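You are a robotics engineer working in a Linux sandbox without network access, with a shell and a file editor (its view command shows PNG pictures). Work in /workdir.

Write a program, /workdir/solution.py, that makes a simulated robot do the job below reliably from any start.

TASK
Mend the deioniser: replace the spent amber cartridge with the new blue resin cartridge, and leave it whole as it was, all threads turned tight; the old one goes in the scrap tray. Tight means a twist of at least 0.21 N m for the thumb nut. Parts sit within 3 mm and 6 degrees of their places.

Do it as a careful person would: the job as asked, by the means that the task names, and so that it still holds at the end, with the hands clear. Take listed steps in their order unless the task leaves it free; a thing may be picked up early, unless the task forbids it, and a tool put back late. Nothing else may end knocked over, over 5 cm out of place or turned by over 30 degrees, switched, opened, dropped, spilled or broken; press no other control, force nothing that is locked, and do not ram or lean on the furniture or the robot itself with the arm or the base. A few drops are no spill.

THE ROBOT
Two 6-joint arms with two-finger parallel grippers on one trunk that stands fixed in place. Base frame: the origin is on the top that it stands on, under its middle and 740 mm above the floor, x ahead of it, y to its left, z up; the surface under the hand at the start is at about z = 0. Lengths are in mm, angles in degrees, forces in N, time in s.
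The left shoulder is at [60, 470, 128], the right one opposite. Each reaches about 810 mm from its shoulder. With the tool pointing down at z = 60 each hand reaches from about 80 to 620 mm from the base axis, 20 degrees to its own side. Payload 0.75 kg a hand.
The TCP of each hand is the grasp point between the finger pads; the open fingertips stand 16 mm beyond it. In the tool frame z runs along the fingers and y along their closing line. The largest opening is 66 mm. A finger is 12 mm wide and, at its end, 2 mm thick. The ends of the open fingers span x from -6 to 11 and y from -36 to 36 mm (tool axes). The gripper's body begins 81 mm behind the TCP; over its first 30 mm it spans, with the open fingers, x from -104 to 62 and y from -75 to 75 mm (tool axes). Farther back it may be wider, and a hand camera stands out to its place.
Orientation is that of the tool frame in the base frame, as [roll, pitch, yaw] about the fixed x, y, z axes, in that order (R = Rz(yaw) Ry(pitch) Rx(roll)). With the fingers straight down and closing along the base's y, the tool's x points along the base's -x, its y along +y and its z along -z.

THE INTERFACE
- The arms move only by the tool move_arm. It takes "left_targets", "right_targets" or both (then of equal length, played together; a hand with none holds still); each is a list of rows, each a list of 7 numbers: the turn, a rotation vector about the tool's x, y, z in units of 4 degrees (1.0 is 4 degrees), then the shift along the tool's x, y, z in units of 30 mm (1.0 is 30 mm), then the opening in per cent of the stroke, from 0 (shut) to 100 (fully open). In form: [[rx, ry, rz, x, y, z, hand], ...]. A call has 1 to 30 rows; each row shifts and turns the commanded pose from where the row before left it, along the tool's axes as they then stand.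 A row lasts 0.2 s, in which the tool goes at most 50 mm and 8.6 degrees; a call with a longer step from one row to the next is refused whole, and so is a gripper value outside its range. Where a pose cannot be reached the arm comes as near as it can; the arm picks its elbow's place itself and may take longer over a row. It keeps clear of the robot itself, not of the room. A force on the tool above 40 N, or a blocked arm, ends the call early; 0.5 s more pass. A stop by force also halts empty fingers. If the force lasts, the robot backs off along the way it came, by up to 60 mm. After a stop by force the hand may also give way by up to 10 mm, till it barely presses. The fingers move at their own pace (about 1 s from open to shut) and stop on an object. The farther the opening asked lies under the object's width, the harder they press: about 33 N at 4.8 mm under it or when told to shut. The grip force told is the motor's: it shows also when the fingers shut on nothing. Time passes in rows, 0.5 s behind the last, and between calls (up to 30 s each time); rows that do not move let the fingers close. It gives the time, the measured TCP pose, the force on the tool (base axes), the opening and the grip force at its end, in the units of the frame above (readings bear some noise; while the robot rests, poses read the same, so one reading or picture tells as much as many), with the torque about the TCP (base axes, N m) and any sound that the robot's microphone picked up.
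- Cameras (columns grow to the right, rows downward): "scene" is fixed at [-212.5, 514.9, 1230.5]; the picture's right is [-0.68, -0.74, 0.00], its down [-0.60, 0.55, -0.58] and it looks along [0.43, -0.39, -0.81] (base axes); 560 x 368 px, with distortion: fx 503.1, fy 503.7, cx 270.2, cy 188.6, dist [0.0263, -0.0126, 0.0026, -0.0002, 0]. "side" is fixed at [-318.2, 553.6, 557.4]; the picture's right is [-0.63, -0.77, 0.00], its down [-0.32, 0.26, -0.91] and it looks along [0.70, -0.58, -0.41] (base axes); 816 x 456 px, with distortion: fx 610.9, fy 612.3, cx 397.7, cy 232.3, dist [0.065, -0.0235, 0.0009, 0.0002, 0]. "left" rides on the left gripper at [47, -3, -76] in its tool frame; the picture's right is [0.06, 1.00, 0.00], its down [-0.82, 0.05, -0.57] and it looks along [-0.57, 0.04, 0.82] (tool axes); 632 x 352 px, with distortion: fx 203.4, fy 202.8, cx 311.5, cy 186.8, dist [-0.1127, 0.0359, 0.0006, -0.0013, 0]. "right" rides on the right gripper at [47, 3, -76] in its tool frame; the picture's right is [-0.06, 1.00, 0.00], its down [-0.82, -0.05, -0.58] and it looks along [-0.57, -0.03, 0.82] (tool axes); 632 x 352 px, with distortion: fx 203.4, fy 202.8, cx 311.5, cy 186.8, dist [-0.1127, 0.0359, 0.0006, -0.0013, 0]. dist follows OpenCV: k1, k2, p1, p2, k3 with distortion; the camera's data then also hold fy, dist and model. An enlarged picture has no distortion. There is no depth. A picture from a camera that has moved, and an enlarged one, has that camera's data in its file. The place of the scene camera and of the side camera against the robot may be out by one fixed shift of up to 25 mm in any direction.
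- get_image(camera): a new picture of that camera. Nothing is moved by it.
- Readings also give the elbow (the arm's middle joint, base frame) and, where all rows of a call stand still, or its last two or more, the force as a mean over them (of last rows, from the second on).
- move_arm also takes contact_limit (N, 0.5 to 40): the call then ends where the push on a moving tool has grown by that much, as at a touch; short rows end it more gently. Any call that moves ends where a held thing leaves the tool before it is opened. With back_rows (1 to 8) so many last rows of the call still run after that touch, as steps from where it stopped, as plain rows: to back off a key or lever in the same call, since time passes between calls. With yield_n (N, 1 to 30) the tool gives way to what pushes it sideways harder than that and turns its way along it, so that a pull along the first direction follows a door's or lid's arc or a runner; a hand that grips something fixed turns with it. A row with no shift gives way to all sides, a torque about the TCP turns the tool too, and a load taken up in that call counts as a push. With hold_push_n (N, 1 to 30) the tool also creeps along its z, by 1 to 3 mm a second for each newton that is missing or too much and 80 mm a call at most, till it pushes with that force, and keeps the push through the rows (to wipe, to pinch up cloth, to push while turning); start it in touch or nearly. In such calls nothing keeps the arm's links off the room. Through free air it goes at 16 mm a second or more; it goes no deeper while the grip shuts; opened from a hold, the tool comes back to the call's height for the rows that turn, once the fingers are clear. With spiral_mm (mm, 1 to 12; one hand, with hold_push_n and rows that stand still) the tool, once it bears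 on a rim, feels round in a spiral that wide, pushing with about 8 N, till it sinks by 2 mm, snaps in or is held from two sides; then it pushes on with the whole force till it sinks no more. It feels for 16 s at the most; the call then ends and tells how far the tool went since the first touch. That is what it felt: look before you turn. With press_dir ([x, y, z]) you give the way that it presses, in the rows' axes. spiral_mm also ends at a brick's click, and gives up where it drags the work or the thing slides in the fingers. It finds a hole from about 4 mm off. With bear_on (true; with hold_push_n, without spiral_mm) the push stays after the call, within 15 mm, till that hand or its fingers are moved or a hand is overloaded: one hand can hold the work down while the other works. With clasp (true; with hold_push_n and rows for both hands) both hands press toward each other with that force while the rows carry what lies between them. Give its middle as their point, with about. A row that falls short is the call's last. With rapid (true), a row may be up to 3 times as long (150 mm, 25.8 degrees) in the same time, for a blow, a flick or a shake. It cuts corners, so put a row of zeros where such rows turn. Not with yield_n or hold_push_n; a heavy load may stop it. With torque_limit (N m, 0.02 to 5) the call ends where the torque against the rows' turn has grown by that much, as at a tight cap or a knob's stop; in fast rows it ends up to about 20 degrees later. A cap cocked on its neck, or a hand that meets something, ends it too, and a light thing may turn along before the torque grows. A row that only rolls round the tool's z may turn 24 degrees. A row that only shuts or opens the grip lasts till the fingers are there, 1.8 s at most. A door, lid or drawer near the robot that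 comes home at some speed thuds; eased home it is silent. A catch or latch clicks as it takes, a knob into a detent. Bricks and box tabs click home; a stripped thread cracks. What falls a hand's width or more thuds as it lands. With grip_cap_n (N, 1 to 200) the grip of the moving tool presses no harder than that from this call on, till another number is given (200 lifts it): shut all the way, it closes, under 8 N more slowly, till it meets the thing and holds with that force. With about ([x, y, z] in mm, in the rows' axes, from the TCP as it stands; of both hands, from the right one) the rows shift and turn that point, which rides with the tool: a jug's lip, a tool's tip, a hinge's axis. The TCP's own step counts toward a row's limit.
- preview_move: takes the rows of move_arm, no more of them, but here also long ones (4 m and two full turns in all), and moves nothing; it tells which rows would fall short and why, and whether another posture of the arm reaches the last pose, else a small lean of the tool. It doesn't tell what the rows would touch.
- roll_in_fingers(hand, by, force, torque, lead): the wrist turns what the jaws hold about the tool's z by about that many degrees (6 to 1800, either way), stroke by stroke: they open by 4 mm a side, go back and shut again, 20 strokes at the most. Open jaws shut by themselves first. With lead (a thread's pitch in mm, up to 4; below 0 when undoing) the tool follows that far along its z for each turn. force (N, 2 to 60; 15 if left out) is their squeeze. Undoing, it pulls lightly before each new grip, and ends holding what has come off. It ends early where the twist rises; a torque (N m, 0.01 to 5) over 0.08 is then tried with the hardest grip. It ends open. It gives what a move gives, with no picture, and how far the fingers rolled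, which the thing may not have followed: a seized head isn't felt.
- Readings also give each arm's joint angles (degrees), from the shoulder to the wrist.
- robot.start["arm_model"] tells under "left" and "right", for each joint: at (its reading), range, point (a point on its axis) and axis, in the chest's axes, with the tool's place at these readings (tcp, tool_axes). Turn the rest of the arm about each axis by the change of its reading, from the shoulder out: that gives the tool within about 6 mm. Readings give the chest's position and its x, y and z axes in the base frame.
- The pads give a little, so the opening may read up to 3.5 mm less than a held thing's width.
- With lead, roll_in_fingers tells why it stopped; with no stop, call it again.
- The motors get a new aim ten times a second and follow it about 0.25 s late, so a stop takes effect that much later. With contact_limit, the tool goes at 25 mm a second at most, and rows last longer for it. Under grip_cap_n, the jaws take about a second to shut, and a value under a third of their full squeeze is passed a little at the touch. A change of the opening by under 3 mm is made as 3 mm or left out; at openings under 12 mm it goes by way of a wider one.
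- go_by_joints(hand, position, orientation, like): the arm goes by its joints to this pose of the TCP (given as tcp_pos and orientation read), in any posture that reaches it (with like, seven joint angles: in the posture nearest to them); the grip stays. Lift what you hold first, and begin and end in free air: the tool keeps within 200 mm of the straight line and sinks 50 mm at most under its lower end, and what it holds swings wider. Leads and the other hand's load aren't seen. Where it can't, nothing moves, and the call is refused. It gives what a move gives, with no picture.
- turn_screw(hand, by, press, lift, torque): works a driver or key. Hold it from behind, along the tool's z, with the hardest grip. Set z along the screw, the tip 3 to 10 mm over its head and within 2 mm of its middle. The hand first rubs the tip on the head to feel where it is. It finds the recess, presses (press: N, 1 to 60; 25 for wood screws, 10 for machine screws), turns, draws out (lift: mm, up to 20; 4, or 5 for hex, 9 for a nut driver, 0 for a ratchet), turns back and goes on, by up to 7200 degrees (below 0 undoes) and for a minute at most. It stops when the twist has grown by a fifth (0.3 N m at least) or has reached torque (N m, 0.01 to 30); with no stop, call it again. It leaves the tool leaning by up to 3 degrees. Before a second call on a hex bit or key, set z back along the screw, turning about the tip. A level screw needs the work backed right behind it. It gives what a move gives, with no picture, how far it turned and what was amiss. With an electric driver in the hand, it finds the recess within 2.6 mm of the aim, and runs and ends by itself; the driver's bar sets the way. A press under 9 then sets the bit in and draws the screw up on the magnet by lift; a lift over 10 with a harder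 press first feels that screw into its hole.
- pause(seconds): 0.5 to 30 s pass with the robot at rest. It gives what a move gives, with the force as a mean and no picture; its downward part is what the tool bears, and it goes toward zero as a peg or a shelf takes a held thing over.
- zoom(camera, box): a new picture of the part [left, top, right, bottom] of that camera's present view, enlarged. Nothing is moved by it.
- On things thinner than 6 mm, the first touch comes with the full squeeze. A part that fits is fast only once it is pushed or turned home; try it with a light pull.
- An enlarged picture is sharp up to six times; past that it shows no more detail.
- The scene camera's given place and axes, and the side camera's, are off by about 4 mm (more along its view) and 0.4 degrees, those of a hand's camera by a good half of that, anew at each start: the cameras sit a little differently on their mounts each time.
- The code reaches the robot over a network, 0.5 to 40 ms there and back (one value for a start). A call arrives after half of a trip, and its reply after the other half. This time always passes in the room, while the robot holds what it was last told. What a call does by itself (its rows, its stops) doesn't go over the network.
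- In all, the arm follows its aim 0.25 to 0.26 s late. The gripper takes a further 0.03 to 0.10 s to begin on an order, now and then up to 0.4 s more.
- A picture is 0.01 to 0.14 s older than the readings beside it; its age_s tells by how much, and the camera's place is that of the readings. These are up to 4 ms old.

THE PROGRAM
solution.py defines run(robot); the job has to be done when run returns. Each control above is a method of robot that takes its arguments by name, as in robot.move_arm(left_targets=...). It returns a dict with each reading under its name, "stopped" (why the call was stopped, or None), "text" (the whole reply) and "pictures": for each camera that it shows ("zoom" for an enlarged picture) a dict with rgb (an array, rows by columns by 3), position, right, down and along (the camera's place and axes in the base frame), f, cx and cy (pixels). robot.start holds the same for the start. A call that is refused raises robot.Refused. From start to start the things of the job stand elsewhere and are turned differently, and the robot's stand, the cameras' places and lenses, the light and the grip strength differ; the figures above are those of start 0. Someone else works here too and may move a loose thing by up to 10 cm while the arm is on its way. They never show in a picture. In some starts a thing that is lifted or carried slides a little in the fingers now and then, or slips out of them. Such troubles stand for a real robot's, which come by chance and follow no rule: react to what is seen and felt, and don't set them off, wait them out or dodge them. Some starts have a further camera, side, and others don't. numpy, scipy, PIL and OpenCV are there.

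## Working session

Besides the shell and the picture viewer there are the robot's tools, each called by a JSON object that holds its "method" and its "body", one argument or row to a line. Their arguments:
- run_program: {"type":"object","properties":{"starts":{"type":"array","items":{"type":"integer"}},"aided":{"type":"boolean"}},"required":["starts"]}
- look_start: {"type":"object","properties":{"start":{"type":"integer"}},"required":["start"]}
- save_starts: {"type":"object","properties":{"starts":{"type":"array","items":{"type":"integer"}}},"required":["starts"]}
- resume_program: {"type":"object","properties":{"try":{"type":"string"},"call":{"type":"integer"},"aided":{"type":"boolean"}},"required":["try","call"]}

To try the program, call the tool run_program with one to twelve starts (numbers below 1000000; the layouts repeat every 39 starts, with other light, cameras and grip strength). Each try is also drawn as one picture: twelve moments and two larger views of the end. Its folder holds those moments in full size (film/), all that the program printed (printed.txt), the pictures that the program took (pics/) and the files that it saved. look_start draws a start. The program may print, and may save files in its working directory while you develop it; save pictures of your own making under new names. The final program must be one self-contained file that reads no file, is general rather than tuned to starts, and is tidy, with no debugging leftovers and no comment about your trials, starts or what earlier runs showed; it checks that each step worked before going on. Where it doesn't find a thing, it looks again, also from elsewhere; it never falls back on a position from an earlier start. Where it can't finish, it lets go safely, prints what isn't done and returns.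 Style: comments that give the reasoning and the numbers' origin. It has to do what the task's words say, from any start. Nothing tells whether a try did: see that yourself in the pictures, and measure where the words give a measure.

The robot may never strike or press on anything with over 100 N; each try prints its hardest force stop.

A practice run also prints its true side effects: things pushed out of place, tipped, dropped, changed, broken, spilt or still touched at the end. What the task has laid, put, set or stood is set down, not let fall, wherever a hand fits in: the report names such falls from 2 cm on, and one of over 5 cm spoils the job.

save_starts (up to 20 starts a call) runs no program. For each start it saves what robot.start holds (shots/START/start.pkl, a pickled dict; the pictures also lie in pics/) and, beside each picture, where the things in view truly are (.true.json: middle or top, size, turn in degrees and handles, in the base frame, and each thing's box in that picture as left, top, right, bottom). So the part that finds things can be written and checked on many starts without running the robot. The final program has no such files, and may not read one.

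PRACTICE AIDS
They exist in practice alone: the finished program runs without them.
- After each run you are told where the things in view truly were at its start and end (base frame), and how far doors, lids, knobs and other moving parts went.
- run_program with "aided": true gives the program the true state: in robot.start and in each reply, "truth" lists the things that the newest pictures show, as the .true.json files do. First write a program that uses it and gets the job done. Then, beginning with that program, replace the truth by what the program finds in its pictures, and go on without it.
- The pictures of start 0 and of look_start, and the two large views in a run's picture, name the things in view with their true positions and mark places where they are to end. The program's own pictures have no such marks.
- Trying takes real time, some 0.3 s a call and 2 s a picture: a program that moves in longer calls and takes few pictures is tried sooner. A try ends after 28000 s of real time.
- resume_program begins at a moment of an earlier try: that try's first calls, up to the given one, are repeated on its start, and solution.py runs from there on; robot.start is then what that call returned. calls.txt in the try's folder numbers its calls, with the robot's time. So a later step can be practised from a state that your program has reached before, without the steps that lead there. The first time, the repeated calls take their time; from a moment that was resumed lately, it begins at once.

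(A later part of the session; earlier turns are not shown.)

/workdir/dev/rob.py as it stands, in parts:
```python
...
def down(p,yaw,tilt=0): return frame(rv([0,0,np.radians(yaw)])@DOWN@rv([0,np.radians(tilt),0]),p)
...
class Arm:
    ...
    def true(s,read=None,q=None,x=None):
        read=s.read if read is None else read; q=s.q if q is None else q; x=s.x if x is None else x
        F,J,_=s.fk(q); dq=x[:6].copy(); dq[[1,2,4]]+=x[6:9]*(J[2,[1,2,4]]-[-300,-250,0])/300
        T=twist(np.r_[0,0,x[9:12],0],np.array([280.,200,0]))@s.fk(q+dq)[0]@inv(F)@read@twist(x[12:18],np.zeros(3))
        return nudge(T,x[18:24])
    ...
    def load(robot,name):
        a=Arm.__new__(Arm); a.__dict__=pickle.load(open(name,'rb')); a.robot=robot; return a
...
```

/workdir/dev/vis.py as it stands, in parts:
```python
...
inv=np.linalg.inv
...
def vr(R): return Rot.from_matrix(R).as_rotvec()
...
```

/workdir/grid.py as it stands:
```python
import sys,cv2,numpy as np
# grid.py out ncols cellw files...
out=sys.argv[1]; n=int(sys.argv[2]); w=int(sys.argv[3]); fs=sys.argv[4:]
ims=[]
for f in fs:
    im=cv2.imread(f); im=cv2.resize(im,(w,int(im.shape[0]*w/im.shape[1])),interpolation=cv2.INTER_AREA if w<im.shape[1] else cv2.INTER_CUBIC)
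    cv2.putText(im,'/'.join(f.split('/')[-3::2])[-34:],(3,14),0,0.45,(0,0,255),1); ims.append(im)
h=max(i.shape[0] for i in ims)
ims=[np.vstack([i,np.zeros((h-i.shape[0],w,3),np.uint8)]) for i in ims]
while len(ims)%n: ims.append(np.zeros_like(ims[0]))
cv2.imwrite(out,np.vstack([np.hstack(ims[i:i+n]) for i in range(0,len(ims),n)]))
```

{"method": "run_program", "body": {
  "starts": [0],
  "aided": true
}}

```text
start 0: the program ran to its end; ended at 174 s after 35 calls; force stops 0; side effects: none; picture: runs/019_start0/film.png
truly, at the start (base frame, mm): deioniser base middle [277.0, 216.0, 67.0], turned -105.0 degrees; carbon cartridge middle [292.0, 272.0, 64.0], turned -105.0 degrees; blue resin cartridge middle [445.0, 102.0, 42.0], turned -34.0 degrees; fine filter cartridge middle [262.0, 160.0, 64.0], turned -105.0 degrees; deioniser head middle [277.0, 216.0, 105.0], turned -105.0 degrees; pressure sleeve middle [302.0, 313.0, 118.0], turned -105.0 degrees; pressure sleeve middle [252.0, 119.0, 118.0], turned -105.0 degrees; thumb nut middle [302.0, 313.0, 131.0], turned -105.0 degrees; thumb nut middle [252.0, 119.0, 131.0], turned -105.0 degrees; spent amber cartridge middle [277.0, 216.0, 64.0], turned -105.0 degrees; spent tray top [336.0, -62.0, 4.0], turned -101.0 degrees; sealing ring middle [265.0, -430.0, 16.0], turned -90.0 degrees; sonde body middle [390.0, -430.0, 38.0], turned -90.0 degrees; seal rest middle [265.0, -430.0, 7.0], turned -90.0 degrees; battery middle [298.0, -305.0, 30.0], turned -90.0 degrees; battery middle [252.0, -305.0, 30.0], turned -90.0 degrees
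truly, at the end (base frame, mm): deioniser base middle [277.0, 216.0, 67.0], turned -105.0 degrees; carbon cartridge middle [292.0, 272.0, 64.0], turned -105.0 degrees; blue resin cartridge middle [445.0, 102.0, 42.0], turned -34.0 degrees; fine filter cartridge middle [262.0, 160.0, 64.0], turned -105.0 degrees; deioniser head middle [277.0, 216.0, 105.0], turned -105.0 degrees; pressure sleeve middle [302.0, 313.0, 118.0], turned -105.0 degrees; pressure sleeve middle [252.0, 119.0, 118.0], turned -105.0 degrees; thumb nut middle [302.0, 313.0, 131.0], turned -105.0 degrees; thumb nut middle [252.0, 119.0, 131.0], turned -105.0 degrees; spent amber cartridge middle [277.0, 216.0, 64.0], turned -105.0 degrees; spent tray top [336.0, -62.0, 4.0], turned -101.0 degrees; sealing ring middle [265.0, -430.0, 16.0], turned -90.0 degrees; sonde body middle [390.0, -430.0, 38.0], turned -90.0 degrees; seal rest middle [265.0, -430.0, 7.0], turned -90.0 degrees; leaflet middle [609.0, 164.0, 133.0], turned -90.0 degrees; battery middle [298.0, -305.0, 30.0], turned -90.0 degrees
x .1 mm [-0.004  0.001 -0.001] [ 0.955 -0.034  0.172]
x .24 mm [ 0.     0.    -0.001] [ 1.961 -0.129  0.056]
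rz .14 [-0.001 -0.001  0.136] [-0.153  0.011 -0.026]
ry .07 [-0.004  0.071 -0.002] [-0.004  0.114  0.073]
ry .1 [0.001 0.098 0.   ] [ 0.022  0.165 -0.115]
```

```bash
cd /workdir; cat ls_starts.py | head -20; cat > dev/t5.py <<'E'
import json,glob,numpy as np,pickle
np.set_printoptions(precision=0,suppress=True,linewidth=200)
S=np.array([60,470]); out={}
for i in range(39):
    T={}
    for f in glob.glob('/workdir/shots/%d/**/*.true.json'%i,recursive=True):
        j=json.load(open(f)); j=j if isinstance(j,list) else j.get('things',j)
        for t in j: T.setdefault(t['name'],t)
    out[i]=T
    c=lambda n:np.array(T[n].get('centre',T[n].get('top')))[:2]
    try:
        d=c('deioniser base'); dy=T['deioniser base']['yaw']; u=np.array([np.cos(np.radians(dy)),np.sin(np.radians(dy))]); b=c('blue resin cartridge')
        tn='spent tray' if 'spent tray' in T else 'scrap tray'; t=c(tn); ty=np.radians(T[tn]['yaw']); R=np.array([[np.cos(ty),-np.sin(ty)],[np.sin(ty),np.cos(ty)]])
        near=t+R@np.clip(R.T@(S-t),[-14,-39],[14,39]); 
        s='%2d dev %s %4d rods r %s mast %3d blue %s r%3d dev %s tray %s r %3d near %3d'%(i,d,dy,np.array([np.linalg.norm(d+k*100*u-S) for k in(-1,1)]),min(np.linalg.norm(d+k*100*u) for k in(-1,1)),b,np.linalg.norm(b-S),np.array([(b-d)@u,(b-d)@[-u[1],u[0]]]),t,np.linalg.norm(t-S),np.linalg.norm(near-S))
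        if 'leaflet' in T:
            l=c('leaflet'); ly=np.radians(T['leaflet']['yaw']+90); n=np.array([np.cos(ly),np.sin(ly)]); w=np.array([-n[1],n[0]])
            s+=' board %s %d blue-foot %d (side %d) rod-foot %d tray-foot %d (%d)'%(l,T['leaflet']['yaw'],(l-b)@n-96,(b-l)@w,min((l-d-k*100*u)@n for k in(-1,1))-96,(l-t)@n-96,(t-l)@w)
        print(s)
    except KeyError as e: print(i,'missing',e)
pickle.dump(out,open('/workdir/dev/truths.pkl','wb'))
E
python3 dev/t5.py
```

```text
import json,glob,pickle,numpy as np
for s in range(39):
    T={}
    allt=[]
    for f in sorted(glob.glob(f'shots/{s}/pics/*.true.json')):
        for t in json.load(open(f))['things']:
            key=(t['name'],tuple(t.get('centre',t.get('top'))))
            T[key]=t
    st=pickle.load(open(f'shots/{s}/start.pkl','rb'))
    def g(n): return [(t.get('centre',t.get('top')),t['yaw']) for k,t in T.items() if k[0]==n]
    print(s,'base',g('deioniser base'),'amber',g('spent amber cartridge'),'blue',g('blue resin cartridge'),'tray',g('spent tray'), 'cams',list(st['pictures']), 'L',st['left_tcp_pos'],'R',st['right_tcp_pos'], st['chest position'])
    if s<40: print('     ',sorted(set(k[0] for k in T)-{'deioniser base','spent amber cartridge','blue resin cartridge','spent tray','thumb nut','pressure sleeve','deioniser head','carbon cartridge','fine filter cartridge'}))
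 0 dev [277. 216.] -105 rods r [289. 399.] mast 278 blue [445. 102.] r532 dev [ 67. 192.] tray [336. -62.] r 599 near 564
 1 dev [280. 141.]  -47 rods r [298. 495.] mast 301 blue [217. 317.] r219 dev [-172.   74.] tray [215. -99.] r 589 near 560
 2 dev [261. 217.] -104 rods r [274. 392.] mast 265 blue [428. 161.] r480 dev [ 14. 176.] tray [297. -72.] r 591 near 551
 3 dev [286. 176.]  -52 rods r [271. 471.] mast 339 blue [405. 391.] r353 dev [-96. 226.] tray [177. -56.] r 538 near 514
 4 dev [266. 258.] -171 rods r [363. 252.] mast 294 blue [291. 432.] r234 dev [ -52. -168.] tray [331.   8.] r 535 near 498
 5 dev [193. 173.]  -30 rods r [251. 411.] mast 247 blue [414. 352.] r373 dev [102. 266.] tray [402. -50.] r 622 near 598
 6 dev [205. 205.] -109 rods r [246. 377.] mast 204 blue [372. 330.] r341 dev [-173.  117.] tray [216. -51.] r 543 near 504
 7 dev [406. 203.]  -93 rods r [389. 501.] mast 413 blue [227. 318.] r225 dev [-105. -185.] tray [419. -45.] r 627 near 586 board [598. 295.] -90 blue-foot 275 (side 23) rod-foot 90 tray-foot 83 (-340)
 8 dev [232. 155.]  -32 rods r [276. 449.] mast 254 blue [362. 356.] r322 dev [  4. 239.] tray [ 317. -106.] r 630 near 606
 9 dev [389. 251.]  -85 rods r [342. 464.] mast 425 blue [196. 263.] r247 dev [ -29. -191.] tray [301.  34.] r 498 near 472
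10 dev [297. 137.] -131 rods r [397. 443.] mast 239 blue [409. 414.] r353 dev [-283.  -97.] tray [ 311. -116.] r 637 near 600 board [541. 150.] -89 blue-foot 31 (side 266) rod-foot 81 tray-foot 138 (-261)
11 dev [277. 161.]  -58 rods r [278. 477.] mast 332 blue [448. 443.] r388 dev [-149.  294.] tray [226. -88.] r 582 near 560
12 dev [228. 239.]  -91 rods r [214. 370.] mast 265 blue [420. 160.] r475 dev [ 76. 193.] tray [321.  19.] r 521 near 488
13 dev [222. 188.] -102 rods r [259. 405.] mast 220 blue [338. 291.] r330 dev [-125.   92.] tray [418.  55.] r 548 near 515
14 dev [323. 138.]  -71 rods r [331. 519.] mast 358 blue [338. 331.] r310 dev [-178.   77.] tray [343. -81.] r 619 near 586
15 dev [205. 219.]  -67 rods r [191. 389.] mast 275 blue [414. 342.] r376 dev [-32. 240.] tray [305. -48.] r 573 near 536
16 dev [333. 127.]  -54 rods r [339. 538.] mast 344 blue [340. 324.] r315 dev [-155.  121.] tray [408. -86.] r 655 near 624 board [569. 199.] -91 blue-foot 135 (side 120) rod-foot 78 tray-foot 60 (-287)
17 dev [358. 193.]  -91 rods r [348. 479.] mast 368 blue [214. 174.] r333 dev [  22. -144.] tray [352. -45.] r 592 near 576
18 dev [285. 239.] -159 rods r [373. 298.] mast 279 blue [455. 438.] r396 dev [-230. -125.] tray [358. -38.] r 588 near 559
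19 dev [170. 250.]  -68 rods r [147. 346.] mast 260 blue [328. 252.] r345 dev [ 57. 147.] tray [243.  32.] r 474 near 452
20 dev [211. 190.]  -63 rods r [218. 418.] mast 275 blue [386. 227.] r406 dev [ 46. 173.] tray [298. -50.] r 571 near 537
21 dev [210. 217.]  -80 rods r [204. 389.] mast 256 blue [340. 143.] r430 dev [ 95. 115.] tray [313. -76.] r 601 near 585
22 dev [206. 176.]  -51 rods r [232. 426.] mast 286 blue [410. 335.] r375 dev [  5. 259.] tray [349. -44.] r 589 near 554
23 dev [150. 121.] -107 rods r [280. 449.] mast 123 blue [326. 278.] r328 dev [-202.  122.] tray [342.  64.] r 494 near 453
24 dev [204. 273.]  -88 rods r [171. 332.] mast 270 blue [329. 247.] r349 dev [ 30. 124.] tray [189.  28.] r 460 near 420
25 dev [219. 152.]  -87 rods r [267. 449.] mast 230 blue [280. 390.] r234 dev [-234.   73.] tray [ 276. -123.] r 631 near 610 board [474. 270.] -90 blue-foot 98 (side 120) rod-foot 153 tray-foot 102 (-393)
26 dev [214. 224.] -136 rods r [287. 326.] mast 209 blue [390. 232.] r406 dev [-132.  117.] tray [232. -65.] r 561 near 540
27 dev [354. 353.]  -87 rods r [289. 370.] mast 439 blue [257. 314.] r251 dev [ 34. -99.] tray [202.  70.] r 424 near 383
28 dev [236. 199.]  -44 rods r [227. 421.] mast 314 blue [301. 425.] r245 dev [-110.  208.] tray [326. -80.] r 610 near 574
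29 dev [170. 152.] -112 rods r [269. 417.] mast 145 blue [331. 158.] r413 dev [-66. 147.] tray [366.  31.] r 535 near 521
30 dev [413. 181.]  -88 rods r [397. 528.] mast 424 blue [303. 136.] r413 dev [  41. -112.] tray [240. -35.] r 536 near 497
31 dev [311. 345.] -101 rods r [271. 322.] mast 382 blue [431. 122.] r508 dev [196. 160.] tray [323.  35.] r 508 near 471
32 dev [328. 147.]  -94 rods r [354. 497.] mast 324 blue [206. 255.] r259 dev [ -99. -129.] tray [242. -95.] r 593 near 563
33 dev [316. 161.]  -91 rods r [332. 482.] mast 320 blue [211.  44.] r451 dev [ 119. -103.] tray [182. -98.] r 580 near 564 board [530. 181.] -92 blue-foot 218 (side -148) rod-foot 115 tray-foot 242 (-290)
34 dev [289. 145.]  -61 rods r [298. 497.] mast 334 blue [266. 335.] r246 dev [-177.   72.] tray [ 335. -106.] r 638 near 609
35 dev [198. 290.] -101 rods r [177. 303.] mast 262 blue [380. 187.] r427 dev [ 66. 198.] tray [327.  38.] r 507 near 488 board [547. 291.] -92 blue-foot 67 (side -109) rod-foot 237 tray-foot 115 (-260)
36 dev [253. 209.] -116 rods r [292. 381.] mast 240 blue [422. 219.] r440 dev [-83. 148.] tray [356. -31.] r 581 near 547
37 dev [178. 277.] -106 rods r [175. 303.] mast 235 blue [318. 195.] r377 dev [ 40. 157.] tray [159.   2.] r 478 near 457
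38 dev [341. 152.] -119 rods r [402. 467.] mast 299 blue [237. 359.] r208 dev [-131. -191.] tray [354. -93.] r 635 near 601
```

```bash
cd /workdir; cat > solution.py <<'E'
import sys; sys.path.insert(0,'/workdir/dev')
from rob import *
import re
def run(robot):
    a=Arm(robot); t0=time.time(); n=0
    def pre(poses):
        rows=[]; c=a.cmd
        for T in poses:
            D=inv(c)@T; rows.append([*np.degrees(vr(D[:3,:3]))/4,*D[:3,3]/30,70]); c=T
        return robot.preview_move(left_targets=np.array(rows).tolist())
    S=np.array([60,470])
    def scan(tag,p):
        az=np.degrees(np.arctan2(*(np.array(p[:2])-S)[::-1])); out=[]
        for sg in(-1,1):
            r=pre([down(p,az+sg*k*12.5) for k in range(15)]); out.append(r['text'][26:150])
        print(tag,p,'\n   -',out[0],'\n   +',out[1]); return r
    for r in(147,175,200): k=scan('r%d'%r,[60+r*.1,470-r*.995,143])
    print([x for x in k.keys()])
    for r in(200,230): scan('r%d'%r,[60+r*.7,470-r*.71,18])
    for p in([121,25,143],[132,59,143],[150,60,18]): scan('mast',p)
    for z in(18,70,143,175,215,300):
        r=pre([down([60+k*.6,470-k*.8,z],-53) for k in range(420,600,6)]); print(z,r['text'][26:60])
    print(time.time()-t0, robot.start['arm_model']['left'])
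E
```

```text
(no output)
```

{"method": "run_program", "body": {
  "starts": [0],
  "aided": true
}}

```text
start 0: the program ran to its end; ended at 0 s after 22 calls; force stops 0; side effects: none; picture: runs/020_start0/film.png
truly, at the start (base frame, mm): deioniser base middle [277.0, 216.0, 67.0], turned -105.0 degrees; carbon cartridge middle [292.0, 272.0, 64.0], turned -105.0 degrees; blue resin cartridge middle [445.0, 102.0, 42.0], turned -34.0 degrees; fine filter cartridge middle [262.0, 160.0, 64.0], turned -105.0 degrees; deioniser head middle [277.0, 216.0, 105.0], turned -105.0 degrees; pressure sleeve middle [302.0, 313.0, 118.0], turned -105.0 degrees; pressure sleeve middle [252.0, 119.0, 118.0], turned -105.0 degrees; thumb nut middle [302.0, 313.0, 131.0], turned -105.0 degrees; thumb nut middle [252.0, 119.0, 131.0], turned -105.0 degrees; spent amber cartridge middle [277.0, 216.0, 64.0], turned -105.0 degrees; spent tray top [336.0, -62.0, 4.0], turned -101.0 degrees; sealing ring middle [265.0, -430.0, 16.0], turned -90.0 degrees; sonde body middle [390.0, -430.0, 38.0], turned -90.0 degrees; seal rest middle [265.0, -430.0, 7.0], turned -90.0 degrees; battery middle [298.0, -305.0, 30.0], turned -90.0 degrees; battery middle [252.0, -305.0, 30.0], turned -90.0 degrees
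truly, at the end (base frame, mm): deioniser base middle [277.0, 216.0, 67.0], turned -105.0 degrees; carbon cartridge middle [292.0, 272.0, 64.0], turned -105.0 degrees; blue resin cartridge middle [445.0, 102.0, 42.0], turned -34.0 degrees; fine filter cartridge middle [262.0, 160.0, 64.0], turned -105.0 degrees; deioniser head middle [277.0, 216.0, 105.0], turned -105.0 degrees; pressure sleeve middle [302.0, 313.0, 118.0], turned -105.0 degrees; pressure sleeve middle [252.0, 119.0, 118.0], turned -105.0 degrees; thumb nut middle [302.0, 313.0, 131.0], turned -105.0 degrees; thumb nut middle [252.0, 119.0, 131.0], turned -105.0 degrees; spent amber cartridge middle [277.0, 216.0, 64.0], turned -105.0 degrees; spent tray top [336.0, -62.0, 4.0], turned -101.0 degrees; sealing ring middle [265.0, -430.0, 16.0], turned -90.0 degrees; sonde body middle [390.0, -430.0, 38.0], turned -90.0 degrees; seal rest middle [265.0, -430.0, 7.0], turned -90.0 degrees; battery middle [298.0, -305.0, 30.0], turned -90.0 degrees; battery middle [252.0, -305.0, 30.0], turned -90.0 degrees
r147 [74.7, 323.735, 143] 
   -  
   + 
r175 [77.5, 295.875, 143] 
   -  
   + 
r200 [80.0, 271.0, 143] 
   -  
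   + 
['stopped', 'text', 'every row is in reach', 'truth', 'pictures']
r200 [200.0, 328.0, 18] 
   -  
   + 
r230 [221.0, 306.70000000000005, 18] 
   -  
   + 
mast [121, 25, 143] 
   -  
   + 
mast [132, 59, 143] 
   -  
   + 
mast [150, 60, 18] 
   -  
   + 
18 
70 : row 30 (row 30: the arm is stret
143 : row 26, 27, 28, 29, 30 (row 26: 
175 : row 24, 25, 26, 27, 28, 29, 30 (
215 : row 20, 21, 22, 23, 24, 25, 26, 
300 : row 11, 12, 13, 14, 15, 16, 17, 
1.817880392074585 {'at': [36.24, -10.1, 0.0, 83.45, 0.0, 107.73, 36.04], 'range': [[-175.0, 175.0], [-104.0, 70.0], [0.0, 0.0], [2.0, 178.0], [-175.0, 175.0], [-105.0, 126.0], [-175.0, 175.0]], 'point': [[60.0, 470.0, -48.0], [60.0, 470.0, 0.0], [60.0, 470.0, 0.0], [64.9, 466.4, 305.8], [219.4, 353.2, 363.1], [296.7, 296.5, 391.8], [295.1, 297.7, 287.1]], 'axis': [[0.0, 0.0, -1.0], [0.5912, 0.8065, 0.0], [0.0, 0.0, 0.0], [0.5912, 0.8065, 0.0], [-0.7727, 0.5664, -0.2865], [0.5912, 0.8065, 0.0], [0.0153, -0.0112, 0.9998]], 'slides': [False, False, False, False, False, False, False], 'tcp': [293.7, 298.7, 192.1], 'tool_axes': [[-0.9999, 0.0026, 0.0145], [0.0028, 0.9999, 0.0111], [-0.0145, 0.0112, -0.9998]]}
```

```bash
cd /workdir; head -c 2500 runs/020_start0/printed.txt
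```

```text
r147 [74.7, 323.735, 143] 
   -  
   + 
r175 [77.5, 295.875, 143] 
   -  
   + 
r200 [80.0, 271.0, 143] 
   -  
   + 
['stopped', 'text', 'every row is in reach', 'truth', 'pictures']
r200 [200.0, 328.0, 18] 
   -  
   + 
r230 [221.0, 306.70000000000005, 18] 
   -  
   + 
mast [121, 25, 143] 
   -  
   + 
mast [132, 59, 143] 
   -  
   + 
mast [150, 60, 18] 
   -  
   + 
18 
70 : row 30 (row 30: the arm is stret
143 : row 26, 27, 28, 29, 30 (row 26: 
175 : row 24, 25, 26, 27, 28, 29, 30 (
215 : row 20, 21, 22, 23, 24, 25, 26, 
300 : row 11, 12, 13, 14, 15, 16, 17, 
1.817880392074585 {'at': [36.24, -10.1, 0.0, 83.45, 0.0, 107.73, 36.04], 'range': [[-175.0, 175.0], [-104.0, 70.0], [0.0, 0.0], [2.0, 178.0], [-175.0, 175.0], [-105.0, 126.0], [-175.0, 175.0]], 'point': [[60.0, 470.0, -48.0], [60.0, 470.0, 0.0], [60.0, 470.0, 0.0], [64.9, 466.4, 305.8], [219.4, 353.2, 363.1], [296.7, 296.5, 391.8], [295.1, 297.7, 287.1]], 'axis': [[0.0, 0.0, -1.0], [0.5912, 0.8065, 0.0], [0.0, 0.0, 0.0], [0.5912, 0.8065, 0.0], [-0.7727, 0.5664, -0.2865], [0.5912, 0.8065, 0.0], [0.0153, -0.0112, 0.9998]], 'slides': [False, False, False, False, False, False, False], 'tcp': [293.7, 298.7, 192.1], 'tool_axes': [[-0.9999, 0.0026, 0.0145], [0.0028, 0.9999, 0.0111], [-0.0145, 0.0112, -0.9998]]}
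```

```bash
cd /workdir; ls shots/23/pics shots/19/pics | grep png | tr '\n' ' '; python3 grid.py v/g.png 2 816 shots/23/pics/*s*e.png shots/19/pics/*s*e.png
```

```text
000_left.png 000_right.png 000_scene.png 000_side.png 000_left.png 000_right.png 000_scene.png 000_side.png 
```

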